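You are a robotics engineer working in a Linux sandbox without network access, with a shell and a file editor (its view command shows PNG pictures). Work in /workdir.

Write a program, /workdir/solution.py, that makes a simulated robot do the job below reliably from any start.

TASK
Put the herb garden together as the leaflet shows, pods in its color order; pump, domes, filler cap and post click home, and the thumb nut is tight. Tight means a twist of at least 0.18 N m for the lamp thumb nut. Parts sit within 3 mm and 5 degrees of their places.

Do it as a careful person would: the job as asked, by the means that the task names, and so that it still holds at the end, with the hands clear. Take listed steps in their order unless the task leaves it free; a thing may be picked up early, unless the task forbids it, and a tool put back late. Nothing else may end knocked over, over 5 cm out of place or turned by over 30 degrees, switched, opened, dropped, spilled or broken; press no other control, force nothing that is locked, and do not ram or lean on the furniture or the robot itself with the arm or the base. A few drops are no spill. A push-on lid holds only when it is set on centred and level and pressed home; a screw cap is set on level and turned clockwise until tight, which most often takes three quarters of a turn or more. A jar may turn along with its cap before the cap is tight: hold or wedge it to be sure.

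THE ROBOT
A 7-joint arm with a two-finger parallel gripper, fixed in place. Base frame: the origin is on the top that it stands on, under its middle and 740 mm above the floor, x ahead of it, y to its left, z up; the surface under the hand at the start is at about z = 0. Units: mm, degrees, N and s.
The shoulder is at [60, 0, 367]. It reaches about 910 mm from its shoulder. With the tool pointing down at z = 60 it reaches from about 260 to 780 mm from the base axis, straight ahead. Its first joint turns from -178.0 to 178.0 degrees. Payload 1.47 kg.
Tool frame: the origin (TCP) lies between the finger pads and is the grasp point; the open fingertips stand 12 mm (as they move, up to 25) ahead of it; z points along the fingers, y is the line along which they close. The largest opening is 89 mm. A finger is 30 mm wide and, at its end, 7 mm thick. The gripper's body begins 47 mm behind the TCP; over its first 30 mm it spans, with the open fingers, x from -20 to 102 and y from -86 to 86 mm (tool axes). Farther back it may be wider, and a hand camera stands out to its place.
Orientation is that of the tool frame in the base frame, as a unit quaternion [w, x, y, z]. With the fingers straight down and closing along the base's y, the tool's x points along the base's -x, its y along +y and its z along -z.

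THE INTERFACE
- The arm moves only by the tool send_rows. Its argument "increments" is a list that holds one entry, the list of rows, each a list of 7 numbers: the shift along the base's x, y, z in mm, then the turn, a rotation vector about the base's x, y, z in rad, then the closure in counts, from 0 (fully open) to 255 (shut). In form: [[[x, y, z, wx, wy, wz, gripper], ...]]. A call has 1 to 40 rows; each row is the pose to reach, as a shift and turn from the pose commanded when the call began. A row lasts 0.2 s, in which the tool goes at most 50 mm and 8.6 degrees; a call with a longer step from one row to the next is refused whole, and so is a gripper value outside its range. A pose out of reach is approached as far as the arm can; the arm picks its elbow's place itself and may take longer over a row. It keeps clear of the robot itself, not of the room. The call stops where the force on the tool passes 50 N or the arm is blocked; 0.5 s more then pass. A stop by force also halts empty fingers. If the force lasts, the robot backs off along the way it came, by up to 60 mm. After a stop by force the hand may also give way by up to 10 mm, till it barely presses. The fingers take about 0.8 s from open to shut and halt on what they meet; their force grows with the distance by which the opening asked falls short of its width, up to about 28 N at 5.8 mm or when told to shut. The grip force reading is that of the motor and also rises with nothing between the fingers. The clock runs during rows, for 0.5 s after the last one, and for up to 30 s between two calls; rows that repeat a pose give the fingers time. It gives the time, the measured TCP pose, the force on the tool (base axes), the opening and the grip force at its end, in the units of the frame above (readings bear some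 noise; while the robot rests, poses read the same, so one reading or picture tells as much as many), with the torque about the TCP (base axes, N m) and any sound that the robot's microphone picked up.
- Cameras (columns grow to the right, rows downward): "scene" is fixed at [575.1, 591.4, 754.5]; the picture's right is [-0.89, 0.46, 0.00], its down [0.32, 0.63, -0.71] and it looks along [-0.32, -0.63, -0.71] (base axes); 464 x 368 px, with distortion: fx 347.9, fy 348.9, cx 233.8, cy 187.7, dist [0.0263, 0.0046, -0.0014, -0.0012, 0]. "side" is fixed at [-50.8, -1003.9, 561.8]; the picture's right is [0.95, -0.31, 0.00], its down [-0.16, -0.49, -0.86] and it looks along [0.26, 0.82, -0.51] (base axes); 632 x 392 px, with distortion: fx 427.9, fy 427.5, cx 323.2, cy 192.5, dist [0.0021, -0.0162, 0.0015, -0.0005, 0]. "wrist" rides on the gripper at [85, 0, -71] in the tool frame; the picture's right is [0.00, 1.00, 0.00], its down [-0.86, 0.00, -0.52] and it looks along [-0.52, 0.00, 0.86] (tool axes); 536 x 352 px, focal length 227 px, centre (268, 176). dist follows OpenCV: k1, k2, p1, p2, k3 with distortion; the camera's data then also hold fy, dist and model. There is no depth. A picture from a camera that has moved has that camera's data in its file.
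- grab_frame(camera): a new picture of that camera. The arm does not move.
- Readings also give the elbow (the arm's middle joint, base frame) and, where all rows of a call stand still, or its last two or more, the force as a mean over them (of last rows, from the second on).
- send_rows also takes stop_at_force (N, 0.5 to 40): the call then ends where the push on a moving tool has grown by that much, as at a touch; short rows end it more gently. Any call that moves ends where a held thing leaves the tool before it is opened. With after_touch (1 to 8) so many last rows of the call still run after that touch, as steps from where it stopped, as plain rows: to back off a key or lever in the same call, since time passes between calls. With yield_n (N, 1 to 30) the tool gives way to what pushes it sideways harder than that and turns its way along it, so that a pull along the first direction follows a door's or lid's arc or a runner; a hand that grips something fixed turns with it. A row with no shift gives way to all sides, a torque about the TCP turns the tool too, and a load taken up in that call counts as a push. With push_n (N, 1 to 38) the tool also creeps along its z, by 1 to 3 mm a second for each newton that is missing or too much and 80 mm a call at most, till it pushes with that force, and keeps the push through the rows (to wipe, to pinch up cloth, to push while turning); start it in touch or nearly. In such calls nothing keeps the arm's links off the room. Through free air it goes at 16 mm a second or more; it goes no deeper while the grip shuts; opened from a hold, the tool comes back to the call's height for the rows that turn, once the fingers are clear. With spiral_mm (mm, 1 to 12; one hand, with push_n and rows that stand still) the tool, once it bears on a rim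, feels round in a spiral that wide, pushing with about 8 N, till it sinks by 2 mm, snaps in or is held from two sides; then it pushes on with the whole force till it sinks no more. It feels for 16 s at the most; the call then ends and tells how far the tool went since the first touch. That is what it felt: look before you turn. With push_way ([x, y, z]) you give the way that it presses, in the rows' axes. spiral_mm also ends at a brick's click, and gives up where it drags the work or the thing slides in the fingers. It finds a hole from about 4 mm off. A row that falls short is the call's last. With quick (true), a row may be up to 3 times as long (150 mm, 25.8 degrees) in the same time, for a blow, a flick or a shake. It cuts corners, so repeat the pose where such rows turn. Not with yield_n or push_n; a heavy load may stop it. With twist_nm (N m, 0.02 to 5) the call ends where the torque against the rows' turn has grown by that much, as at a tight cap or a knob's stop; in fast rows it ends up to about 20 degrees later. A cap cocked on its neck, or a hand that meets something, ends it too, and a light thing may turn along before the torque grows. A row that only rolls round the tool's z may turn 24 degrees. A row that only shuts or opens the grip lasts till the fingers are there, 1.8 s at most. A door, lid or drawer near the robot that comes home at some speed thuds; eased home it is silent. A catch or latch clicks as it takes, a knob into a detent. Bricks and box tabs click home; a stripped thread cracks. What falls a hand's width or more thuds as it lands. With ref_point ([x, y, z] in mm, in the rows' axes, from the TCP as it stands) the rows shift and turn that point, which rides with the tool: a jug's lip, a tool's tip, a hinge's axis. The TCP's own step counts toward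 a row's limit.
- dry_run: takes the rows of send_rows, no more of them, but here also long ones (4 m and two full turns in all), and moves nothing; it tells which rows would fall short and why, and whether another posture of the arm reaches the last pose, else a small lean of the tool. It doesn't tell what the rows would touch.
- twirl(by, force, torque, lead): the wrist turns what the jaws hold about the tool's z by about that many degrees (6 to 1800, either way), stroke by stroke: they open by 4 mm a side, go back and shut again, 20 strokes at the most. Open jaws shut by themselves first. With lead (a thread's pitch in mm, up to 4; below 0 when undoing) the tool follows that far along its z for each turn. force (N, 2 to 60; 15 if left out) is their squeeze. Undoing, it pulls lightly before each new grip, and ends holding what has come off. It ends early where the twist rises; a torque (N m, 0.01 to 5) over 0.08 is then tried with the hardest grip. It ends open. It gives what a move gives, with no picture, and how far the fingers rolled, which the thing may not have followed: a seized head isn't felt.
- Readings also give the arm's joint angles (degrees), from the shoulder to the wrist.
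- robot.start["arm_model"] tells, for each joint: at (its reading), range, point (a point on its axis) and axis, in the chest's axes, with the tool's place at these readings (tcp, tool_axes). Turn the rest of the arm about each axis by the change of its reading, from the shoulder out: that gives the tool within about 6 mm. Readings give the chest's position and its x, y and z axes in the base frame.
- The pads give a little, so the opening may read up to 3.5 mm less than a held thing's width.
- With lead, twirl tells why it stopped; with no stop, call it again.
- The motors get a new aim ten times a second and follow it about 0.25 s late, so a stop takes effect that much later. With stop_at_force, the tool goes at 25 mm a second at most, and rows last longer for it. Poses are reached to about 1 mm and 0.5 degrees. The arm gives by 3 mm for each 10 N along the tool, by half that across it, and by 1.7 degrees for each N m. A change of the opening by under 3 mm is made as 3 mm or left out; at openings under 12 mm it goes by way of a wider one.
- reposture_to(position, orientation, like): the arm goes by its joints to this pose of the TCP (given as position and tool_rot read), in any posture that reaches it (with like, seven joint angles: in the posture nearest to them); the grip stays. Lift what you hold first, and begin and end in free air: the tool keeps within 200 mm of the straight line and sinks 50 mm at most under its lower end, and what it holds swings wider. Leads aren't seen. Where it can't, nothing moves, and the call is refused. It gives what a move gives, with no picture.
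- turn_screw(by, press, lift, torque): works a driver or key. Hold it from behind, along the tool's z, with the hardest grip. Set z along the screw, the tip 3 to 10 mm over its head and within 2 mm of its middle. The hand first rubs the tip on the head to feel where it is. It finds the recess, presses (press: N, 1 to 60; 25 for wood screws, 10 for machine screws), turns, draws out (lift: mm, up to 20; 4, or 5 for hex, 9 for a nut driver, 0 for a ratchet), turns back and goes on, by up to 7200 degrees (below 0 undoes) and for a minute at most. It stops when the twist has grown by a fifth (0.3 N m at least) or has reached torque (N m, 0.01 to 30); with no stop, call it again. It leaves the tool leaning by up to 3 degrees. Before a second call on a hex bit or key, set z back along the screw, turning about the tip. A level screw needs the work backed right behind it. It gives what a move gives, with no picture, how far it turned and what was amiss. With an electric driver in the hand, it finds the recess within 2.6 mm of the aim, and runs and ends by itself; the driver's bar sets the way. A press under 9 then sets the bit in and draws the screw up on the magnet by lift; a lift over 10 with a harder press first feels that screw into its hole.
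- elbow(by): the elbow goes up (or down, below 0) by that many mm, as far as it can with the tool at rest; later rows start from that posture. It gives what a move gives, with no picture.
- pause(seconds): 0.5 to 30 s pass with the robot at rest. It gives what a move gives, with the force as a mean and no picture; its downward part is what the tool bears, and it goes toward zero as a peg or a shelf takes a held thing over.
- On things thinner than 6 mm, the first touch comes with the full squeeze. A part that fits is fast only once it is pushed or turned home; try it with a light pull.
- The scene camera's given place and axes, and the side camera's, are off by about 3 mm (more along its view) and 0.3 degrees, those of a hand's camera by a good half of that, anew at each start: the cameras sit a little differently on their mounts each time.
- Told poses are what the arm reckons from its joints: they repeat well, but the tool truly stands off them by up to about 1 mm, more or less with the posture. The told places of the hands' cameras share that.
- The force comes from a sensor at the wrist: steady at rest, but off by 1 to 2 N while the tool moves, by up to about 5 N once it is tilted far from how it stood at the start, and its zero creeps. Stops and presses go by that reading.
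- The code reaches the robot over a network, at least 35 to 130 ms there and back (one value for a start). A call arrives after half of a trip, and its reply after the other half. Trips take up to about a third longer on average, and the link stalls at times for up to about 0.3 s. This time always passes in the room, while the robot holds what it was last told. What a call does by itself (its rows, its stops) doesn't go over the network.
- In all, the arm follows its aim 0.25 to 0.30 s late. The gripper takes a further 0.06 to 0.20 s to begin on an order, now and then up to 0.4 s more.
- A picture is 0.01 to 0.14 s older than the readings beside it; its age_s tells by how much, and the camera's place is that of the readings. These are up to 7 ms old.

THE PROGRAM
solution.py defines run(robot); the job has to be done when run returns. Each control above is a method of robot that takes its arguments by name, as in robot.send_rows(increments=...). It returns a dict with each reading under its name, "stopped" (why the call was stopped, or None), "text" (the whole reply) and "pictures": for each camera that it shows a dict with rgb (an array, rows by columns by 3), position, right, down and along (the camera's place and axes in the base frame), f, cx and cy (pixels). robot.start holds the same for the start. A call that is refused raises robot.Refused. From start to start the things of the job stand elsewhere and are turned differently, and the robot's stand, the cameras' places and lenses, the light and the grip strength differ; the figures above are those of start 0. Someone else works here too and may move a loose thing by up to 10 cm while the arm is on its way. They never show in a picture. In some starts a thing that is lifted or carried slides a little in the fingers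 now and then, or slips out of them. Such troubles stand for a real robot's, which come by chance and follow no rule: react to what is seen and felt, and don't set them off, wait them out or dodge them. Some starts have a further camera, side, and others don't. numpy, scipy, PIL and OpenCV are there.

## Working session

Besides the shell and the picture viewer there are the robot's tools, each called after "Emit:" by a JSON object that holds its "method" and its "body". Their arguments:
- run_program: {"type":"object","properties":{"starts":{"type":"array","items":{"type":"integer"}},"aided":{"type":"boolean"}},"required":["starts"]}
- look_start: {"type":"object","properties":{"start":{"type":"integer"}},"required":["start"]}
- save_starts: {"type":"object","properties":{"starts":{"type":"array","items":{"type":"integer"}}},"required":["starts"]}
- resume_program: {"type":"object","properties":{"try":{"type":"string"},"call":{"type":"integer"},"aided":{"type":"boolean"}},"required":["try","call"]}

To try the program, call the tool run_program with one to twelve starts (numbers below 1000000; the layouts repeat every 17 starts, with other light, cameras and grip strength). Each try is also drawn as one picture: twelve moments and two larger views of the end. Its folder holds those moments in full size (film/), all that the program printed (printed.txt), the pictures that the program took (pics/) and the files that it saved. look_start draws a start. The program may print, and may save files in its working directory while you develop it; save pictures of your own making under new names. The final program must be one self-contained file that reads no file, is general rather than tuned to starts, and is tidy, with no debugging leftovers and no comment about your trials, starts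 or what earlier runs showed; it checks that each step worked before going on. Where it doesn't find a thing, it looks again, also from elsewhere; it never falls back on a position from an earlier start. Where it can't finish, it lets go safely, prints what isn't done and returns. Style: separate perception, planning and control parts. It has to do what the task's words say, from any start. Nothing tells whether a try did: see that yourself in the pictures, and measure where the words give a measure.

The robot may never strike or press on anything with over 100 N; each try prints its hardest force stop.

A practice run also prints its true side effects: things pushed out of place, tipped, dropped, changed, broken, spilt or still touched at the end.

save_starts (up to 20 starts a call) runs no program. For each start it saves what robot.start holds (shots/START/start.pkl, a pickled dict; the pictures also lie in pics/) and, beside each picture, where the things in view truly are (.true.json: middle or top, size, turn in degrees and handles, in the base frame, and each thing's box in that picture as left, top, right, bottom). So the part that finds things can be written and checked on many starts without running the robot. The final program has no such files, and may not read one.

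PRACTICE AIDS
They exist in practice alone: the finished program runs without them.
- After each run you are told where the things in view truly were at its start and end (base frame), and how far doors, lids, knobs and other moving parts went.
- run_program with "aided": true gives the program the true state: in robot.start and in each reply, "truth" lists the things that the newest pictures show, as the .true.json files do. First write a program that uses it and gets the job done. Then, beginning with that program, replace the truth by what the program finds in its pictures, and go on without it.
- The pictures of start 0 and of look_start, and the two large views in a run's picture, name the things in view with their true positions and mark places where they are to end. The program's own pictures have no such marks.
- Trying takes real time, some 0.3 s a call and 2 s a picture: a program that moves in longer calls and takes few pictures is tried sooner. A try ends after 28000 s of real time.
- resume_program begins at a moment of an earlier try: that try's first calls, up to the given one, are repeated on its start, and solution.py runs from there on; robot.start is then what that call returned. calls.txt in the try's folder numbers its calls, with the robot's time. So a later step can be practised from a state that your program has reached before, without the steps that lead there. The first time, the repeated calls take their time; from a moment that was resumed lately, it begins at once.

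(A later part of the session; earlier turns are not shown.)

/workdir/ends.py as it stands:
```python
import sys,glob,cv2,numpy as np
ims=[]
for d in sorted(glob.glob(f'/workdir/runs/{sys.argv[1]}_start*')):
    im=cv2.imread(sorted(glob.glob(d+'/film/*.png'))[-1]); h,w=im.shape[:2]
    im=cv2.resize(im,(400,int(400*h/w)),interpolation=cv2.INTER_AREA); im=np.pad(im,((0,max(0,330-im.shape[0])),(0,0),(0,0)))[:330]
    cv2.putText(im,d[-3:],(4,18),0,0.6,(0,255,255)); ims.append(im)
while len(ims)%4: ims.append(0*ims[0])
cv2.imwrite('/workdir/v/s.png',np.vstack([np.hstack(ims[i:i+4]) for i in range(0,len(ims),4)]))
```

Emit:
{"method": "run_program", "body": {"starts": [269,270,271,272,273,274,275,276], "aided": false}}

```text
start 269: the program ran to its end; ended at 1773 s after 922 calls; force stops 0; side effects: none; picture: runs/060_start269/film.png
truly, at the start (base frame, mm): herb garden tank middle [270.0, -245.0, 44.0], turned -91.0 degrees; planting deck middle [297.0, 16.0, 18.0], turned -3.0 degrees; grow basket middle [-9.0, -439.0, 29.0], turned 30.0 degrees; basil seed pod middle [451.0, -674.0, 32.0], turned 33.0 degrees; grow basket middle [78.0, -673.0, 29.0], turned 58.0 degrees; chive seed pod middle [74.0, -545.0, 32.0], turned -90.0 degrees; grow basket middle [575.0, -603.0, 29.0], turned -24.0 degrees; dill seed pod middle [498.0, -562.0, 32.0], turned -50.0 degrees; grow basket middle [231.0, -727.0, 29.0], turned 40.0 degrees; thyme seed pod middle [394.0, -690.0, 32.0], turned 54.0 degrees; water gauge middle [398.0, -568.0, 57.0], turned -88.0 degrees; grow lamp middle [427.0, -308.0, 12.0], turned -92.0 degrees; water pump middle [124.0, -383.0, 20.0], turned -108.0 degrees; grow dome middle [188.0, 149.0, 19.0], turned -92.0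 degrees; grow dome middle [270.0, 187.0, 19.0], turned 9.0 degrees; grow dome middle [366.0, 147.0, 19.0], turned 99.0 degrees
truly, at the end (base frame, mm): herb garden tank middle [270.0, -245.0, 44.0], turned -91.0 degrees; planting deck middle [254.0, -244.0, 97.0], turned -91.0 degrees; grow basket middle [278.0, -136.0, 79.0], turned -62.0 degrees; basil seed pod middle [279.0, -137.0, 86.0], turned -144.0 degrees; grow basket middle [277.0, -210.0, 79.0], turned -25.0 degrees; chive seed pod middle [277.0, -210.0, 86.0], turned -75.0 degrees; grow basket middle [274.0, -354.0, 79.0], turned 95.0 degrees; dill seed pod middle [276.0, -282.0, 86.0], turned 173.0 degrees; grow basket middle [275.0, -281.0, 79.0], turned 173.0 degrees; thyme seed pod middle [274.0, -355.0, 86.0], turned 158.0 degrees; water gauge middle [221.0, -136.0, 81.0], turned 61.0 degrees; grow lamp middle [301.0, -246.0, 232.0], turned -92.0 degrees; water pump middle [249.0, -245.0, 31.0], turned 88.0 degrees; grow dome middle [274.0, -354.0, 114.0], turned 164.0 degrees; grow dome middle [275.0, -281.0, 114.0], turned -108.0 degrees; grow dome middle [277.0, -210.0, 114.0], turned -7.0 degrees
basket 2: the part has left the fingers
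green pod: the part has left the fingers
filler cap: the part is not where it was
filler cap: the part is not where it was
filler cap: the part has left the fingers
The herb garden is put together.

start 270: the program ran to its end; ended at 1219 s after 707 calls; force stops 0; side effects: none; picture: runs/060_start270/film.png
truly, at the start (base frame, mm): herb garden tank middle [275.0, -200.0, 44.0], turned -89.0 degrees; planting deck middle [291.0, 66.0, 18.0], turned -3.0 degrees; grow basket middle [-16.0, -477.0, 29.0], turned -136.0 degrees; basil seed pod middle [369.0, -744.0, 32.0], turned 90.0 degrees; grow basket middle [535.0, -590.0, 29.0], turned -140.0 degrees; chive seed pod middle [277.0, -723.0, 32.0], turned 170.0 degrees; grow basket middle [-30.0, -285.0, 29.0], turned -12.0 degrees; dill seed pod middle [449.0, -603.0, 32.0], turned -163.0 degrees; grow basket middle [109.0, -550.0, 29.0], turned -139.0 degrees; thyme seed pod middle [237.0, -458.0, 32.0], turned -127.0 degrees; water gauge middle [408.0, -518.0, 57.0], turned -82.0 degrees; grow lamp middle [444.0, -196.0, 12.0], turned -88.0 degrees; water pump middle [183.0, -526.0, 20.0], turned 82.0 degrees; grow dome middle [337.0, 289.0, 19.0], turned -38.0 degrees; grow dome middle [357.0, 203.0, 19.0], turned -155.0 degrees; grow dome middle [425.0, 317.0, 19.0], turned 81.0 degrees
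truly, at the end (base frame, mm): herb garden tank middle [275.0, -200.0, 44.0], turned -89.0 degrees; planting deck middle [259.0, -201.0, 97.0], turned -89.0 degrees; grow basket middle [280.0, -94.0, 79.0], turned -73.0 degrees; basil seed pod middle [281.0, -95.0, 86.0], turned 18.0 degrees; grow basket middle [283.0, -309.0, 79.0], turned -34.0 degrees; chive seed pod middle [281.0, -165.0, 86.0], turned 97.0 degrees; grow basket middle [281.0, -237.0, 79.0], turned 34.0 degrees; dill seed pod middle [281.0, -238.0, 86.0], turned 16.0 degrees; grow basket middle [280.0, -164.0, 79.0], turned -33.0 degrees; thyme seed pod middle [284.0, -310.0, 86.0], turned -157.0 degrees; water gauge middle [223.0, -94.0, 81.0], turned 19.0 degrees; grow lamp middle [307.0, -200.0, 232.0], turned -89.0 degrees; water pump middle [254.0, -201.0, 31.0], turned 92.0 degrees; grow dome middle [280.0, -94.0, 114.0], turned -95.0 degrees; grow dome middle [281.0, -237.0, 114.0], turned 87.0 degrees; grow dome middle [280.0, -164.0, 114.0], turned 21.0 degrees
pump: the part has left the fingers
The herb garden is put together.

start 271: the program ran to its end; ended at 1376 s after 682 calls; force stops 0; side effects: none; picture: runs/060_start271/film.png
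truly, at the start (base frame, mm): herb garden tank middle [280.0, -97.0, 44.0], turned -93.0 degrees; planting deck middle [237.0, 165.0, 18.0], turned -2.0 degrees; grow basket middle [123.0, -164.0, 29.0], turned 65.0 degrees; basil seed pod middle [474.0, -420.0, 32.0], turned 49.0 degrees; grow basket middle [200.0, -455.0, 29.0], turned -43.0 degrees; chive seed pod middle [447.0, -478.0, 32.0], turned -72.0 degrees; grow basket middle [146.0, -258.0, 29.0], turned -8.0 degrees; dill seed pod middle [424.0, -606.0, 32.0], turned -90.0 degrees; grow basket middle [265.0, -632.0, 29.0], turned 120.0 degrees; thyme seed pod middle [134.0, -539.0, 32.0], turned 25.0 degrees; water gauge middle [397.0, -397.0, 57.0], turned -95.0 degrees; grow lamp middle [438.0, -96.0, 12.0], turned -91.0 degrees; water pump middle [224.0, -368.0, 20.0], turned -143.0 degrees; grow dome middle [375.0, 354.0, 19.0], turned -126.0 degrees; grow dome middle [178.0, 330.0, 19.0], turned -114.0 degrees; grow dome middle [233.0, 405.0, 19.0], turned 93.0 degrees
truly, at the end (base frame, mm): herb garden tank middle [280.0, -97.0, 44.0], turned -93.0 degrees; planting deck middle [263.0, -96.0, 97.0], turned -93.0 degrees; grow basket middle [279.0, -206.0, 79.0], turned 91.0 degrees; basil seed pod middle [292.0, 11.0, 86.0], turned 76.0 degrees; grow basket middle [293.0, 10.0, 79.0], turned 14.0 degrees; chive seed pod middle [289.0, -63.0, 86.0], turned -61.0 degrees; grow basket middle [288.0, -62.0, 79.0], turned 92.0 degrees; dill seed pod middle [286.0, -134.0, 86.0], turned 71.0 degrees; grow basket middle [284.0, -134.0, 79.0], turned 132.0 degrees; thyme seed pod middle [280.0, -206.0, 86.0], turned -69.0 degrees; water gauge middle [235.0, 14.0, 81.0], turned -55.0 degrees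; grow lamp middle [312.0, -98.0, 232.0], turned -95.0 degrees; water pump middle [259.0, -96.0, 31.0], turned -93.0 degrees; grow dome middle [288.0, -62.0, 114.0], turned 144.0 degrees; grow dome middle [284.0, -134.0, 114.0], turned -103.0 degrees; grow dome middle [293.0, 10.0, 114.0], turned 27.0 degrees
deck: the jaws shut to 0 mm instead of 12 mm
The herb garden is put together.

start 272: the program ran to its end; ended at 1410 s after 743 calls; force stops 0; side effects: none; picture: runs/060_start272/film.png
truly, at the start (base frame, mm): herb garden tank middle [250.0, -92.0, 44.0], turned -84.0 degrees; planting deck middle [315.0, 165.0, 18.0], turned 0.0 degrees; grow basket middle [-5.0, -373.0, 29.0], turned -31.0 degrees; basil seed pod middle [396.0, -467.0, 32.0], turned 131.0 degrees; grow basket middle [165.0, -299.0, 29.0], turned -177.0 degrees; chive seed pod middle [558.0, -347.0, 32.0], turned -111.0 degrees; grow basket middle [129.0, -492.0, 29.0], turned -76.0 degrees; dill seed pod middle [62.0, -473.0, 32.0], turned 69.0 degrees; grow basket middle [222.0, -417.0, 29.0], turned 53.0 degrees; thyme seed pod middle [137.0, -605.0, 32.0], turned 112.0 degrees; water gauge middle [397.0, -383.0, 57.0], turned -94.0 degrees; grow lamp middle [438.0, -95.0, 12.0], turned -95.0 degrees; water pump middle [101.0, -229.0, 20.0], turned -152.0 degrees; grow dome middle [203.0, 290.0, 19.0], turned -69.0 degrees; grow dome middle [314.0, 334.0, 19.0], turned -168.0 degrees; grow dome middle [435.0, 313.0, 19.0], turned 102.0 degrees
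truly, at the end (base frame, mm): herb garden tank middle [250.0, -91.0, 44.0], turned -84.0 degrees; planting deck middle [235.0, -93.0, 97.0], turned -84.0 degrees; grow basket middle [254.0, -56.0, 79.0], turned 66.0 degrees; basil seed pod middle [246.0, 17.0, 86.0], turned -179.0 degrees; grow basket middle [268.0, -199.0, 79.0], turned -157.0 degrees; chive seed pod middle [255.0, -55.0, 86.0], turned -45.0 degrees; grow basket middle [261.0, -127.0, 79.0], turned -26.0 degrees; dill seed pod middle [262.0, -128.0, 86.0], turned 135.0 degrees; grow basket middle [246.0, 17.0, 79.0], turned 118.0 degrees; thyme seed pod middle [268.0, -198.0, 86.0], turned -153.0 degrees; water gauge middle [189.0, 11.0, 81.0], turned -27.0 degrees; grow lamp middle [282.0, -88.0, 232.0], turned -85.0 degrees; water pump middle [229.0, -93.0, 31.0], turned -84.0 degrees; grow dome middle [261.0, -127.0, 114.0], turned -169.0 degrees; grow dome middle [246.0, 17.0, 114.0], turned 138.0 degrees; grow dome middle [254.0, -56.0, 114.0], turned 17.0 degrees
The herb garden is put together.

start 273: the program ran to its end; ended at 1827 s after 941 calls; force stops 0; side effects: none; picture: runs/060_start273/film.png
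truly, at the start (base frame, mm): herb garden tank middle [413.0, -7.0, 44.0], turned -44.0 degrees; planting deck middle [256.0, 214.0, 18.0], turned 50.0 degrees; grow basket middle [494.0, -366.0, 29.0], turned -99.0 degrees; basil seed pod middle [853.0, -187.0, 32.0], turned 165.0 degrees; grow basket middle [282.0, -138.0, 29.0], turned -11.0 degrees; chive seed pod middle [422.0, -195.0, 32.0], turned 116.0 degrees; grow basket middle [605.0, -245.0, 29.0], turned -54.0 degrees; dill seed pod middle [805.0, -253.0, 32.0], turned -149.0 degrees; grow basket middle [750.0, -435.0, 29.0], turned 48.0 degrees; thyme seed pod middle [779.0, 4.0, 32.0], turned -132.0 degrees; water gauge middle [721.0, -157.0, 57.0], turned -50.0 degrees; grow lamp middle [535.0, 97.0, 12.0], turned -45.0 degrees; water pump middle [641.0, -388.0, 20.0], turned 134.0 degrees; grow dome middle [103.0, 401.0, 19.0], turned 59.0 degrees; grow dome middle [93.0, 258.0, 19.0], turned 173.0 degrees; grow dome middle [153.0, 320.0, 19.0], turned -41.0 degrees
truly, at the end (base frame, mm): herb garden tank middle [413.0, -7.0, 44.0], turned -44.0 degrees; planting deck middle [401.0, -18.0, 97.0], turned -44.0 degrees; grow basket middle [338.0, 74.0, 79.0], turned 61.0 degrees; basil seed pod middle [339.0, 73.0, 86.0], turned -75.0 degrees; grow basket middle [444.0, -27.0, 79.0], turned -55.0 degrees; chive seed pod middle [389.0, 23.0, 86.0], turned -16.0 degrees; grow basket middle [391.0, 24.0, 79.0], turned 144.0 degrees; dill seed pod middle [443.0, -26.0, 86.0], turned 122.0 degrees; grow basket middle [496.0, -77.0, 79.0], turned -29.0 degrees; thyme seed pod middle [497.0, -78.0, 86.0], turned -177.0 degrees; water gauge middle [300.0, 33.0, 81.0], turned 72.0 degrees; grow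 lamp middle [435.0, 16.0, 232.0], turned -45.0 degrees; water pump middle [398.0, -22.0, 31.0], turned 136.0 degrees; grow dome middle [338.0, 74.0, 114.0], turned -88.0 degrees; grow dome middle [496.0, -77.0, 114.0], turned -88.0 degrees; grow dome middle [444.0, -27.0, 114.0], turned -144.0 degrees
green pod: the part has left the fingers
dome 4: the part has left the fingers
dome 4: the part has left the fingers
dome 4: no part for it can be found and reached
gauge: the part has left the fingers
filler cap: the part has left the fingers
The herb garden is put together.

start 274: the program ran to its end; ended at 1293 s after 721 calls; force stops 1, the hardest at 51 N; side effects: none; picture: runs/060_start274/film.png
truly, at the start (base frame, mm): herb garden tank middle [281.0, -306.0, 44.0], turned -82.0 degrees; planting deck middle [311.0, -39.0, 18.0], turned -7.0 degrees; grow basket middle [202.0, -528.0, 29.0], turned -91.0 degrees; basil seed pod middle [180.0, -681.0, 32.0], turned 87.0 degrees; grow basket middle [-2.0, -498.0, 29.0], turned -29.0 degrees; chive seed pod middle [103.0, -359.0, 32.0], turned 18.0 degrees; grow basket middle [113.0, -608.0, 29.0], turned 131.0 degrees; dill seed pod middle [444.0, -657.0, 32.0], turned 105.0 degrees; grow basket middle [215.0, -608.0, 29.0], turned 4.0 degrees; thyme seed pod middle [500.0, -628.0, 32.0], turned -170.0 degrees; water gauge middle [424.0, -583.0, 57.0], turned -97.0 degrees; grow lamp middle [446.0, -310.0, 12.0], turned -90.0 degrees; water pump middle [254.0, -782.0, 20.0], turned 100.0 degrees; grow dome middle [346.0, 228.0, 19.0], turned 1.0 degrees; grow dome middle [222.0, 102.0, 19.0], turned -114.0 degrees; grow dome middle [349.0, 119.0, 19.0], turned -117.0 degrees
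truly, at the end (base frame, mm): herb garden tank middle [281.0, -306.0, 44.0], turned -82.0 degrees; planting deck middle [265.0, -307.0, 97.0], turned -83.0 degrees; grow basket middle [283.0, -269.0, 79.0], turned -114.0 degrees; basil seed pod middle [274.0, -197.0, 86.0], turned 156.0 degrees; grow basket middle [274.0, -197.0, 79.0], turned 38.0 degrees; chive seed pod middle [284.0, -269.0, 86.0], turned -109.0 degrees; grow basket middle [293.0, -341.0, 79.0], turned 34.0 degrees; dill seed pod middle [293.0, -341.0, 86.0], turned -158.0 degrees; grow basket middle [302.0, -412.0, 79.0], turned 116.0 degrees; thyme seed pod middle [301.0, -413.0, 86.0], turned -178.0 degrees; water gauge middle [216.0, -205.0, 81.0], turned -28.0 degrees; grow lamp middle [313.0, -301.0, 232.0], turned -83.0 degrees; water pump middle [261.0, -308.0, 31.0], turned -82.0 degrees; grow dome middle [283.0, -269.0, 114.0], turned -97.0 degrees; grow dome middle [302.0, -412.0, 114.0], turned 143.0 degrees; grow dome middle [293.0, -341.0, 114.0], turned -170.0 degrees
dome 4: the part is not where it was
The herb garden is put together.

start 275: the program ran to its end; ended at 1322 s after 692 calls; force stops 0; side effects: none; picture: runs/060_start275/film.png
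truly, at the start (base frame, mm): herb garden tank middle [332.0, 56.0, 44.0], turned -37.0 degrees; planting deck middle [188.0, 275.0, 18.0], turned 45.0 degrees; grow basket middle [581.0, -232.0, 29.0], turned 34.0 degrees; basil seed pod middle [698.0, -325.0, 32.0], turned -178.0 degrees; grow basket middle [696.0, 4.0, 29.0], turned 169.0 degrees; chive seed pod middle [402.0, -298.0, 32.0], turned 78.0 degrees; grow basket middle [261.0, -330.0, 29.0], turned 53.0 degrees; dill seed pod middle [467.0, -267.0, 32.0], turned 151.0 degrees; grow basket middle [753.0, -158.0, 29.0], turned 14.0 degrees; thyme seed pod middle [801.0, -13.0, 32.0], turned 168.0 degrees; water gauge middle [644.0, -64.0, 57.0], turned -42.0 degrees; grow lamp middle [464.0, 167.0, 12.0], turned -45.0 degrees; water pump middle [552.0, -450.0, 20.0], turned -135.0 degrees; grow dome middle [-20.0, 339.0, 19.0], turned 173.0 degrees; grow dome middle [115.0, 505.0, 19.0], turned 85.0 degrees; grow dome middle [65.0, 378.0, 19.0], turned 180.0 degrees
truly, at the end (base frame, mm): herb garden tank middle [331.0, 56.0, 44.0], turned -37.0 degrees; planting deck middle [321.0, 43.0, 97.0], turned -37.0 degrees; grow basket middle [307.0, 82.0, 79.0], turned 118.0 degrees; basil seed pod middle [247.0, 124.0, 86.0], turned 24.0 degrees; grow basket middle [364.0, 39.0, 79.0], turned -93.0 degrees; chive seed pod middle [307.0, 82.0, 86.0], turned -108.0 degrees; grow basket middle [247.0, 125.0, 79.0], turned 151.0 degrees; dill seed pod middle [363.0, 38.0, 86.0], turned 39.0 degrees; grow basket middle [421.0, -5.0, 79.0], turned 172.0 degrees; thyme seed pod middle [420.0, -5.0, 86.0], turned 56.0 degrees; water gauge middle [214.0, 79.0, 81.0], turned 53.0 degrees; grow lamp middle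 [350.0, 82.0, 232.0], turned -38.0 degrees; water pump middle [319.0, 39.0, 31.0], turned 144.0 degrees; grow dome middle [307.0, 82.0, 114.0], turned 92.0 degrees; grow dome middle [364.0, 39.0, 114.0], turned -102.0 degrees; grow dome middle [247.0, 125.0, 114.0], turned 143.0 degrees
lamp: the jaws shut to 0 mm instead of 32 mm
The herb garden is put together.

start 276: the program ran to its end; ended at 1332 s after 711 calls; force stops 0; side effects: none; picture: runs/060_start276/film.png
truly, at the start (base frame, mm): herb garden tank middle [281.0, -114.0, 44.0], turned -88.0 degrees; planting deck middle [294.0, 159.0, 18.0], turned 3.0 degrees; grow basket middle [214.0, -333.0, 29.0], turned 58.0 degrees; basil seed pod middle [449.0, -270.0, 32.0], turned 34.0 degrees; grow basket middle [28.0, -324.0, 29.0], turned 169.0 degrees; chive seed pod middle [177.0, -511.0, 32.0], turned 105.0 degrees; grow basket middle [224.0, -437.0, 29.0], turned -83.0 degrees; dill seed pod middle [98.0, -556.0, 32.0], turned -90.0 degrees; grow basket middle [352.0, -660.0, 29.0], turned 106.0 degrees; thyme seed pod middle [90.0, -168.0, 32.0], turned 133.0 degrees; water gauge middle [406.0, -418.0, 57.0], turned -94.0 degrees; grow lamp middle [443.0, -98.0, 12.0], turned -90.0 degrees; water pump middle [495.0, -582.0, 20.0], turned 138.0 degrees; grow dome middle [67.0, 291.0, 19.0], turned -62.0 degrees; grow dome middle [167.0, 319.0, 19.0], turned 6.0 degrees; grow dome middle [559.0, 229.0, 19.0], turned -129.0 degrees
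truly, at the end (base frame, mm): herb garden tank middle [281.0, -113.0, 44.0], turned -88.0 degrees; planting deck middle [265.0, -113.0, 97.0], turned -88.0 degrees; grow basket middle [287.0, -75.0, 79.0], turned 106.0 degrees; basil seed pod middle [284.0, -4.0, 86.0], turned -9.0 degrees; grow basket middle [289.0, -149.0, 79.0], turned -174.0 degrees; chive seed pod middle [288.0, -75.0, 86.0], turned -177.0 degrees; grow basket middle [284.0, -4.0, 79.0], turned -20.0 degrees; dill seed pod middle [290.0, -150.0, 86.0], turned 153.0 degrees; grow basket middle [291.0, -222.0, 79.0], turned -12.0 degrees; thyme seed pod middle [291.0, -222.0, 86.0], turned -179.0 degrees; water gauge middle [227.0, -7.0, 81.0], turned -49.0 degrees; grow lamp middle [312.0, -111.0, 232.0], turned -90.0 degrees; water pump middle [260.0, -114.0, 31.0], turned -88.0 degrees; grow dome middle [289.0, -149.0, 114.0], turned 165.0 degrees; grow dome middle [287.0, -75.0, 114.0], turned -111.0 degrees; grow dome middle [291.0, -222.0, 114.0], turned 68.0 degrees
pump: there is no free way
The herb garden is put together.
```

```bash
cd /workdir; cat ver.py | head -50; cat <<'EOF' | python3 ver.py
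269|270 -245 -91|254 -244 97 -91|278 -136 79 277 -210 79 274 -354 79 275 -281 79|279 -137 86 277 -210 86 276 -282 86 274 -355 86|221 -136 81|301 -246 232 -92|249 -245 31 88|274 -354 114 275 -281 114 277 -210 114
270|275 -200 -89|259 -201 97 -89|280 -94 79 283 -309 79 281 -237 79 280 -164 79|281 -95 86 281 -165 86 281 -238 86 284 -310 86|223 -94 81|307 -200 232 -89|254 -201 31 92|280 -94 114 281 -237 114 280 -164 114
271|280 -97 -93|263 -96 97 -93|279 -206 79 293 10 79 288 -62 79 284 -134 79|292 11 86 289 -63 86 286 -134 86 280 -206 86|235 14 81|312 -98 232 -95|259 -96 31 -93|288 -62 114 284 -134 114 293 10 114
272|250 -91 -84|235 -93 97 -84|254 -56 79 268 -199 79 261 -127 79 246 17 79|246 17 86 255 -55 86 262 -128 86 268 -198 86|189 11 81|282 -88 232 -85|229 -93 31 -84|261 -127 114 246 17 114 254 -56 114
273|413 -7 -44|401 -18 97 -44|338 74 79 444 -27 79 391 24 79 496 -77 79|339 73 86 389 23 86 443 -26 86 497 -78 86|300 33 81|435 16 232 -45|398 -22 31 136|338 74 114 496 -77 114 444 -27 114
274|281 -306 -82|265 -307 97 -83|283 -269 79 274 -197 79 293 -341 79 302 -412 79|274 -197 86 284 -269 86 293 -341 86 301 -413 86|216 -205 81|313 -301 232 -83|261 -308 31 -82|283 -269 114 302 -412 114 293 -341 114
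275|331 56 -37|321 43 97 -37|307 82 79 364 39 79 247 125 79 421 -5 79|247 124 86 307 82 86 363 38 86 420 -5 86|214 79 81|350 82 232 -38|319 39 31 144|307 82 114 364 39 114 247 125 114
276|281 -113 -88|265 -113 97 -88|287 -75 79 289 -149 79 284 -4 79 291 -222 79|284 -4 86 288 -75 86 290 -150 86 291 -222 86|227 -7 81|312 -111 232 -90|260 -114 31 -88|289 -149 114 287 -75 114 291 -222 114
EOF
python3 ends.py 060; ls runs/060_start274; grep -n -i "stop" runs/060_start274/calls.txt | grep -v stop_at | head
```

```text
# each line: start | tank x y yaw | deck x y z yaw | baskets x y z *4 | pods x y z *4 (basil chive dill thyme) | gauge | lamp x y z yaw | pump x y z yaw | domes x y z *3
import sys,numpy as np
for l in sys.stdin.read().strip().split('\n'):
    n,t,d,b,p,g,la,pu,do=[np.array(s.split(),float) for s in l.split('|')]
    a=np.radians(t[2]); R=np.array([[np.cos(a),-np.sin(a)],[np.sin(a),np.cos(a)]]); loc=lambda q:np.r_[(q[:2]-t[:2])@R+(0,16),q[2]]
    X=(-108,-36,36,108); e={}
    e['deck']=np.linalg.norm(loc(d)-(0,0,97)); e['gauge']=np.linalg.norm(loc(g)-(-108,-35,81)); e['lamp']=np.linalg.norm(loc(la)-(0,47.5,232)); e['pump']=np.linalg.norm(loc(pu)-(0,-5,31))
    e['basket']=max(min(np.linalg.norm(loc(q)-(x,22,79)) for q in b.reshape(-1,3)) for x in X)
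    e['pod']=max(np.linalg.norm(loc(q)-(x,22,86)) for q,x in zip(p.reshape(-1,3),X))
    e['dome']=max(min(np.linalg.norm(loc(q)-(x,22,114)) for x in X) for q in do.reshape(-1,3))
    w=lambda v,p=360:abs((v+p/2)%p-p/2)
    print(int(n[0]),' '.join('%s %.1f'%kv for kv in e.items()),'deg',w(d[3]-t[2]),w(la[3]-t[2]),w(pu[3]-t[2],180))
269 deck 0.7 gauge 0.2 lamp 0.7 pump 0.4 basket 1.1 pod 1.9 dome 1.0 deg 0.0 1.0 1.0
270 deck 0.7 gauge 1.4 lamp 0.7 pump 0.6 basket 2.3 pod 3.6 dome 2.3 deg 0.0 0.0 1.0
271 deck 1.0 gauge 0.6 lamp 0.8 pump 0.1 basket 1.6 pod 2.0 dome 1.5 deg 0.0 2.0 0.0
272 deck 1.0 gauge 1.0 lamp 0.7 pump 0.2 basket 2.3 pod 2.9 dome 2.3 deg 0.0 1.0 0.0
273 deck 1.0 gauge 1.7 lamp 0.4 pump 0.4 basket 2.2 pod 2.4 dome 2.2 deg 0.0 1.0 0.0
274 deck 1.2 gauge 1.3 lamp 1.0 pump 1.2 basket 2.4 pod 2.4 dome 1.2 deg 1.0 1.0 0.0
275 deck 0.4 gauge 1.3 lamp 0.8 pump 0.7 basket 1.6 pod 2.2 dome 1.6 deg 0.0 1.0 1.0
276 deck 0.6 gauge 0.8 lamp 1.0 pump 0.3 basket 2.2 pod 2.9 dome 2.2 deg 0.0 2.0 0.0
calls.txt
film
film.png
pics
printed.txt
solution.py
```

View /workdir/v/s.png

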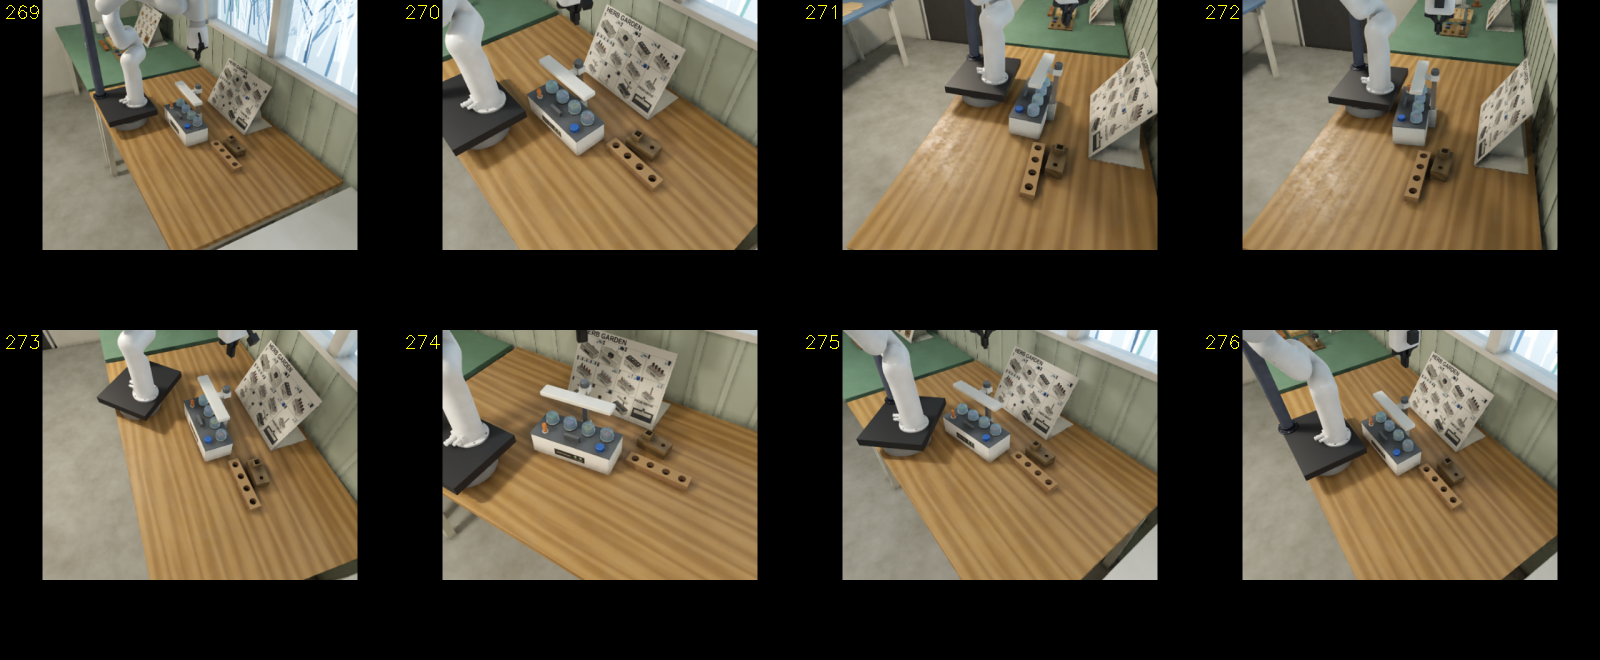

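```bash
cd /workdir && cat src/b_kit.py; head -c 600 shots/1000/*.true.json 2>/dev/null | head -30; cat pd.py | head -40
```

```text
class Kind:
    """A sort of thing: its shape, its symmetry, where the fingers may take it, and how it comes to rest.

    period   turn about its z after which it looks the same (0 if it is round)
    bands    (heading, width, x, y, lowest, highest): the jaws close to that width across that
             heading, on the line x, y between those heights
    spares   further bands, which do for moving it about but not for fitting it
    topples  (axis, degrees) by which it may lie turned after a fall
    stance   its pose when it stands as the kit is laid out
    """

    def __init__(self, name, shape, period=360, bands=(), spares=(), topples=(), stance=np.eye(4)):
        self.name, self.shape, self.period = name, shape, period
        self.bands, self.spares, self.topples, self.stance = bands, spares, topples, stance
        self.low, self.high = shape.bounds()
        self.middle = (self.low + self.high) / 2
        self.radius = float(np.linalg.norm(self.high - self.low)) / 2

    def rests(self):
        """Its poses at rest over the table: the stance, then the toppled ones."""
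        toppled = [pose(rot=turn(axis, degrees)) for axis, degrees in self.topples]
        return [self.stance, *(raised(frame, -carry(frame, self.shape.skin(3)[0])[:, 2].min()) for frame in toppled)]

    def skin(self):
        return self.shape.skin(np.clip(self.radius / 8, 5, 14))[0]

    def spins(self):
        """The turns about its z that leave it the same."""
        return [upright(0, 0, 0, yaw) for yaw in np.arange(0, 360, self.period or 15)]


class Thing:
    """A thing of some kind at some pose."""

    def __init__(self, kind, frame):
        self.kind, self.pose = kind, frame

    @property
    def middle(self):
        return carry(self.pose, self.kind.middle)

    @property
    def stands(self):
        return self.pose[2, 2] > 0.9

    @property
    def rest(self):
        """The number of its kind's rest that is nearest to how it lies."""
        return int(np.argmax([max((rest @ spin)[2, :3] @ self.pose[2, :3] for spin in self.kind.spins)
                              for rest in self.kind.rests]))

    def distance(self, points):
        return self.kind.shape.distance(carry(inverse(self.pose), points))

    def hides(self, points, eye, grow=-0.3):
        back = inverse(self.pose)
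        return self.kind.shape.hides(carry(back, points), carry(back, eye), grow)


POD_PLACES = (-108.0, -36.0, 36.0, 108.0)
POD_ROW, FRONT_ROW, SOCKET = 22.0, -35.0, 81.0
POLE = np.array([-110.0, 175.0])
POD_COLOURS = ("green", "purple", "yellow", "red")


def tank_shape():
    """The tank with the post's socket at its back, the label at its front and the pump's cradle on its floor."""
    shape = Shape().painted("white").box(307, 126, 0, 11).box(32, 32, 0, 86, y=SOCKET).bore(10, 86, y=SOCKET)
    for s in (-1, 1):
        shape.box(309, 4, 3, 87.3, y=s * 63).box(4, 129, 3, 87.3, x=s * 153)
    shape.painted(None).box(124, 1, 23, 57, y=-65)
    for s in (-1, 1):
        for length, width, x, y, counts in ((39, 2.8, 0, s * 20.1 - 5, (5, 0)), (2.8, 23.4, s * 28, -5, (0, 4))):
            shape.box(length, width, 11, 15.9, x, y).frame(length, width, 15.9, x, y, counts, contour=1)
            shape.frame(length, width, 11, x, y, counts, contour=-1)
        shape.line((s * 59.7, -65.3, 25.7), (s * 59.7, -65.3, 54.4), 5)
        shape.line((-60, -65.3, 40 + s * 14.4), (60, -65.3, 40 + s * 14.4), 10)
    shape.frame(310.2, 130.2, 87.3, counts=(24, 12), contour=1).frame(302, 122.1, 87.3, counts=(24, 12), contour=-1)
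    shape.frame(306, 125.6, 0, counts=(12, 0), contour=-1).corners(32, 32, 0, 86, y=SOCKET)
    return shape.frame(32, 32, 86, y=SOCKET, contour=1).frame(20.6, 20.6, 86, y=SOCKET)


def deck_shape():
    shape = Shape().painted("grey").box(310, 130, 9, 13).box(60, 12, 13, 35, y=FRONT_ROW)
    shape.painted(None).box(300, 120, 0, 9)
    for x, y, radius in [(x, POD_ROW, 18.7) for x in POD_PLACES] + [(-108, FRONT_ROW, 6.8), (108, FRONT_ROW, 11.1)]:
        shape.bore(radius, 13, x, y).ring(radius, 13, x, y, count=int(radius + 8))
    return shape.frame(310, 130, 13, counts=(24, 12)).frame(59, 11, 35, y=FRONT_ROW, counts=(6, 2))


def lamp_shape():
    shape = Shape().painted("white").box(260, 48, 0, 16, y=-59).box(24, 20, 0, 16, y=-25.5).box(32, 32, 0, 24)
    return shape.bore(7, 24).frame(32, 32, 24).frame(15, 15, 24, counts=(4, 4)).frame(32, 32, 0).corners(32, 32, 0, 24)


def pump_shape():
    shape = Shape().painted("dark").box(52, 36, 1.2, 29).box(49, 33, 0, 30)
    shape.frame(51.2, 35.4, 29.4, counts=(10, 8)).frame(51.2, 35.4, 0.8, counts=(10, 8)).corners(51, 35, 0, 29)
    return shape.painted("teal").cone(4.3, 30, 4.3, 40, limb=2).ring(4.2, 40, count=12)


def basket_shape():
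    shape = Shape().painted("black").cone(14, 0, 18, 42, limb=8).cone(24.5, 42, 24.5, 45).cone(20, 45, 20, 57, limb=3)
    return shape.ring(14, 0).ring(24.5, 42, count=40).ring(24.5, 45, count=40).ring(19.4, 57.3).ring(16.8, 57.5)


def pod_shape(colour):
    shape = Shape().painted("brown").cone(11, 0, 14, 50, limb=10).ring(10.8, 0)
    return shape.painted(colour).cone(15, 50, 15, 64, limb=4).ring(15, 50).ring(15, 64)


def dome_shape():
    shape = Shape().painted("sky").cone(23.5, 0, 23.5, 25.5, limb=8).cone(23.5, 25.5, 20, 33.5).cone(20, 33.5, 12, 36.9)
    return shape.fillet(23.5, 37, 11.5).ring(23.6, 0, count=48).ring(23.6, 4.2, count=48)


def cap_shape():
    shape = Shape().painted("blue").cone(10.5, 0, 10.5, 8.6, limb=2).cone(16, 8.6, 16, 21.8, limb=4)
    return shape.cone(16, 21.8, 14.2, 24).ring(10.5, 0, count=20).ring(16, 8.6).ring(16, 21.8).ring(14.2, 24)


def gauge_shape():
    shape = Shape().cone(4, 0, 7, 8).cone(11.1, 60.5, 11.1, 63).painted("white").cone(7, 8, 7, 60.5, limb=10)
    shape.ring(7, 8, count=20).ring(11.1, 61, count=24).ring(11.1, 63, count=16).ring(6.3, 98.5, count=20)
    for z in (72, 81, 90):
        shape.ring(6.3, z, count=10)
    return shape.painted("orange").cone(6.3, 63, 6.3, 98.5, limb=6)


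def nut_shape():
    shape = Shape().painted("grey").cone(15, 0, 15, 18.7, limb=4).cone(15, 18.7, 12.1, 22)
    return shape.ring(15, 0).ring(15, 18.7).ring(12.1, 22).ring(4.6, 0, count=16)


def post_shape():
    shape = Shape().painted("metal").box(20, 20, 0, 166.5).box(14, 14, 167.5, 190.4)
    shape.painted("sky").box(20, 20, 166.5, 167.5).box(14, 14, 190.4, 191.4).cone(3.8, 191.4, 3.8, 203.5, limb=2)
    shape.corners(19.5, 19.5, 0, 167.5, count=12).frame(19.5, 19.5, 167.5).frame(19.5, 19.5, 0, counts=(10, 10))
    return shape.corners(13.5, 13.5, 167.5, 191.6).frame(13.5, 13.5, 191.6, counts=(4, 4)).ring(3, 204, count=12)


def holder_shape():
    shape = Shape().box(120, 60, 0, 38, x=30).box(36, 36, 38, 62)
    shape.frame(120, 60, 38, x=30, counts=(12, 8)).frame(120, 60, 0, x=30, counts=(12, 8))
    return shape.corners(120, 60, 0, 38, x=30).frame(36, 36, 62).corners(36, 36, 38, 62, count=3)


def rack_shape():
    shape = Shape().box(232, 48, 0, 30)
    for x in RACK_PLACES:
        shape.ring(13, 30, x, count=20).bore(13, 30, x)
    return shape.frame(232, 48, 30, counts=(16, 5)).frame(232, 48, 0, counts=(16, 5))


def stand_shape():
    """The robot's own plate, foot, column and pole."""
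    shape = Shape().box(280, 350, 58, 100, y=45).cone(130, 0, 130, 22).cone(100, 22, 100, 58)
    return shape.cone(66, 100, 66, 430, x=60).cone(30, 100, 30, 1200, *POLE)


def fingertip(opening):
    """How far the fingertips stand ahead of the TCP."""
    return float(np.sqrt(55 ** 2 - (opening / 2 - 9) ** 2) - 30)


@functools.lru_cache(maxsize=None)
def gripper_kind(opening):
    """The gripper and its camera in the tool's frame, for an opening in whole mm."""
    shape, tip, inner = Shape(), fingertip(opening), opening / 2
    knuckle = max(inner + 42, 62)
    for s in (-1, 1):
        shape.box(30, 7.5, tip - 16, tip, y=s * (inner + 3.75)).box(30, 10, tip - 40, tip - 16, y=s * (inner + 5))
        shape.box(24, 22, tip - 62, tip - 38, y=s * (inner + 13)).box(20, 36, -66, tip - 55, y=s * (inner + 24))
    shape.box(18, 2 * knuckle, -80, -52).box(48, 104, -77, -47, x=3).box(74, 104, -150, -77)
    shape.box(24, 40, -125, -80, x=-46).box(50, 40, -112, -84, x=55)
    return Kind("gripper", shape.box(36, 42, -105, -60, x=94))


def open_fingers_shape():
    """The edges of the fully open fingers that stand out against the background, in the tool's frame."""
    shape = Shape().box(74, 104, -150, -77)
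    for s in (-1, 1):
        shape.line((-14, s * 44.2, -22), (-14, s * 44.2, 6)).line((-11, s * 44.45, 11), (9, s * 44.45, 11))
        shape.line((14, s * 53.65, -26), (14, s * 53.65, -8)).line((14, s * 47.3, 12), (14, s * 51, 12), 5)
    return shape


RACK_PLACES = (-88.5, -29.5, 29.5, 88.5)
RACK_FLOOR = 5.0
LEAFLET_SIZE = (422.0, 302.0)

TANK = Kind("tank", tank_shape())
DECK = Kind("deck", deck_shape(), 360,
            [(heading, 12, x, FRONT_ROW, 16, 35) for heading in (0, 180) for x in (0, -16, 16)],
            [(heading, 60, 0, FRONT_ROW, 16, 35) for heading in (90, 270)])
LAMP = Kind("lamp", lamp_shape(), 360, [(heading, 32, 0, 0, 4, 24) for heading in (90, 270)],
            [(heading, 48, 0, -59, 3, 16) for heading in (0, 180)])
PUMP = Kind("pump", pump_shape(), 180, [(0, 36, 0, 0, 15, 30), (90, 52, 0, 0, 12, 30)],
            [(0, 36, 0, 0, 4, 24), (90, 52, 0, 0, 4, 24)], [("x", 90), ("y", 90), ("x", 145)])
BASKET = Kind("basket", basket_shape(), 0, [(0, 40, 0, 0, 46.5, 57)], [(0, 34, 0, 0, 12, 30)], [("y", 79), ("y", 180)])
PODS = {colour: Kind(colour + " pod", pod_shape(colour), 0, [(0, 30, 0, 0, 54.5, 64)], [(0, 27, 0, 0, 20, 40)],
                     [("y", 85.4), ("y", 180)]) for colour in POD_COLOURS}
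DOME = Kind("dome", dome_shape(), 0, [(0, 47, 0, 0, 6, 24)], [], [("y", 90), ("y", 180)])
CAP = Kind("filler cap", cap_shape(), 0, [(0, 32, 0, 0, 10.5, 22)], [(0, 32, 0, 0, 8.8, 15)],
           [("y", 90), ("y", 57.4), ("y", 180)])
NUT = Kind("thumb nut", nut_shape(), 0, [(0, 30, 0, 0, 4, 18)], [(0, 30, 0, 0, 1, 10), (0, 30, 0, 0, 11, 19)],
           [("y", 90), ("y", 180)])
GAUGE = Kind("gauge", gauge_shape(), 0, [(0, 15, 0, 0, 74, 98)], [], [("y", 85.5)], upright(0, 0, 8))
POST = Kind("post", post_shape(), 90, [(0, 20, 0, 0, 144, 167)], [(0, 20, 0, 0, 95, 120)],
            [("y", 90)], upright(0, 0, 42))
HOLDER = Kind("holder", holder_shape())
RACK = Kind("rack", rack_shape(), 180)
RACK_HOLE = Kind("hole", Shape().painted("hole").cone(13, 29.5, 13, 30).ring(13, 30), 0)
LEAFLET = Kind("leaflet", Shape().painted("print").box(*LEAFLET_SIZE, -3, 0).frame(*LEAFLET_SIZE, 0, counts=(30, 24)),
               stance=pose((0, 0, 134.5), turn("x", 60)))
LEAFLET_PROP = Kind("leaflet's prop",
                    Shape().box(LEAFLET_SIZE[0], 45, 0, 266, y=97).box(LEAFLET_SIZE[0], 75, 0, 130, y=38))
WALL = Kind("wall", Shape().box(4000, 200, -100, 1500, y=100))
OPEN_FINGERS = Kind("fingers", open_fingers_shape())
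STAND = Kind("stand", stand_shape())
TABLE = Kind("table", Shape().box(4000, 4000, -100, 0))

# How many there are of each kind.
KIT = {LEAFLET: 1, TANK: 1, DECK: 1, LAMP: 1, PUMP: 1, BASKET: 4, **{pod: 1 for pod in PODS.values()},
       DOME: 4, CAP: 1, NUT: 1, GAUGE: 1, POST: 1, RACK: 1, HOLDER: 1}
LARGE, SMALL = (LEAFLET, TANK, DECK, LAMP), (PUMP, BASKET, *PODS.values(), DOME, CAP, NUT)
TALL = (LEAFLET, TANK, HOLDER)      # the hand may not go low before it knows where these stand
IN_HOLDER = {POST: POST.stance, GAUGE: upright(65, 0) @ GAUGE.stance}

# The heights of the flat tops on which a part may rest.
FLOORS = {TABLE: (0.0,), TANK: (11.0, 87.3), DECK: (13.0,), LAMP: (16.0,), RACK: (RACK_FLOOR, 30.0), HOLDER: (38.0,)}

# Where the leaflet's fifth panel draws the pods' caps, on the sheet.
LEAFLET_PODS = np.array([(-169.0, 5.0, 0), (-155.3, 0.3, 0), (-141.6, -4.4, 0), (-127.9, -9.1, 0)])
"""dev helpers for the real perception"""
import json,glob,os,time,sys
for f in [os.path.basename(f)[:-3] for f in sorted(glob.glob('/workdir/src/*.py'))]: exec(compile(open(f'/workdir/src/{f}.py').read(),f'/workdir/src/{f}.py','exec'))
from mont import mont
np.set_printoptions(precision=1,suppress=True,linewidth=170)
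CAMERA0=pose([85,0,-71],np.array([[0,1,0],[-.8562,0,-.5167],[-.5167,0,.8562]]).T)
def load(f,mount,opening=88.8):
    d=json.load(open(f[:-4]+'.json')); d['rgb']=cv2.imread(f)[:,:,::-1].copy()
    T=pose(d['position'],Rotation.from_matrix(np.c_[d['right'],d['down'],d['along']]).as_matrix())
    v=View(d,T@inverse(CAMERA0),opening,mount); v.file=f; return v
def V(run,n,mount,opening=88.8): return load(glob.glob(f'/workdir/runs/{run:03d}_*/pics/{n:03d}_wrist.png')[0],mount,opening)
def survey(n,mount):
    d0=glob.glob(f'/workdir/runs/00[78]_start{n}')[0]; d=(glob.glob(f'/workdir/runs/018_start{n}')+[d0])[0]
    mount.balance_on_wood([{'rgb':cv2.imread(f)[:,:,::-1]} for f in sorted(glob.glob(d+'/pics/*wrist.png'))[1:]])
    return [load(f,mount) for f in sorted(glob.glob(d+'/pics/*wrist.png'))[1:]],json.load(open(d0+'/truth.json'))
def draw(view,things,others=(),size=None,scale=1.0):
    im=(view.rgb[:,:,::-1]*255).astype(np.uint8); E=[Edges(view,t,[*things,*others]) for t in things]
    px=np.vstack([e.pixels for e in E]+[np.zeros((0,2))]); x0=y0=0
    w=nearest_marks(E,0.6)[1] if len(px) else []
    if size and len(px):
        x0,y0=np.maximum(px.min(0)-8,0).astype(int); x1,y1=(px.max(0)+8).astype(int); im=im[y0:y1,x0:x1]; scale=size/max(im.shape[:2])
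    elif size: return np.zeros((10,10,3),np.uint8)
    im=cv2.resize(im,None,fx=scale,fy=scale,interpolation=cv2.INTER_CUBIC)
    for p,k in zip(px,w): cv2.circle(im,tuple(np.round(((p-(x0,y0)+.5)*scale-.5)*16).astype(int)),18,(0,255,0) if k>.4 else (0,0,255),-1,cv2.LINE_AA,4)
    return im
NAMES={'tank':TANK,'deck':DECK,'lamp':LAMP,'pump':PUMP,'basket':BASKET,'dome':DOME,'gauge':GAUGE,'basil':PODS['green'],'chive':PODS['purple'],'dill':PODS['yellow'],'thyme':PODS['red']}
def truth_of(T,kind): return [t for t in T if any(k in t['name'] and v is kind for k,v in NAMES.items())]
def ortho(views,z=0,res=3.0,lim=1000):
    line=np.arange(-lim,lim,res); X,Y=np.meshgrid(line,line[::-1]); P=np.stack([X,Y,0*X+z],-1)
    best=np.full(X.shape,1e9); out=np.zeros(X.shape+(3,),np.uint8)
    for v in views:
        i=v.index(P); d=np.where(v.open[i]&((P-v.eye)@v.camera[:3,2]>0),np.linalg.norm(P-v.eye,axis=-1),1e9); m=d<best
        out[m]=(v.rgb[i][...,::-1]*255).astype(np.uint8)[m]; best=np.minimum(best,d)
    return out,lambda p:(int((p[0]+lim)/res),int((lim-p[1])/res))
ST=Thing(STAND,np.eye(4))
def from_truth(T,k):
    t=truth_of(T,k)[0]; return Thing(k,upright(*t['centre'][:2],0,t['yaw'])@pose((-k.middle[0],-k.middle[1],0)))
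def calibrated(n):
    m=Mount(); views,T=survey(n,m); th=[from_truth(T,k) for k in (TANK,DECK,LAMP)]
    for t in th: align([t],views,[ST,*th],level_frame(t),level_doubt(t,3,1))
```

```bash
cd /workdir && head -5 runs/060_start274/calls.txt; grep -n -i "force\|block" runs/060_start274/calls.txt | head; cat runs/060_start274/printed.txt; ls runs/060_start274/pics | wc -l
```

```text
1 0.8 s send_rows
2 3.1 s reposture_to
3 3.2 s grab_frame
4 4.5 s reposture_to
5 4.6 s grab_frame
dome 4: the part is not where it was
The herb garden is put together.
250
```

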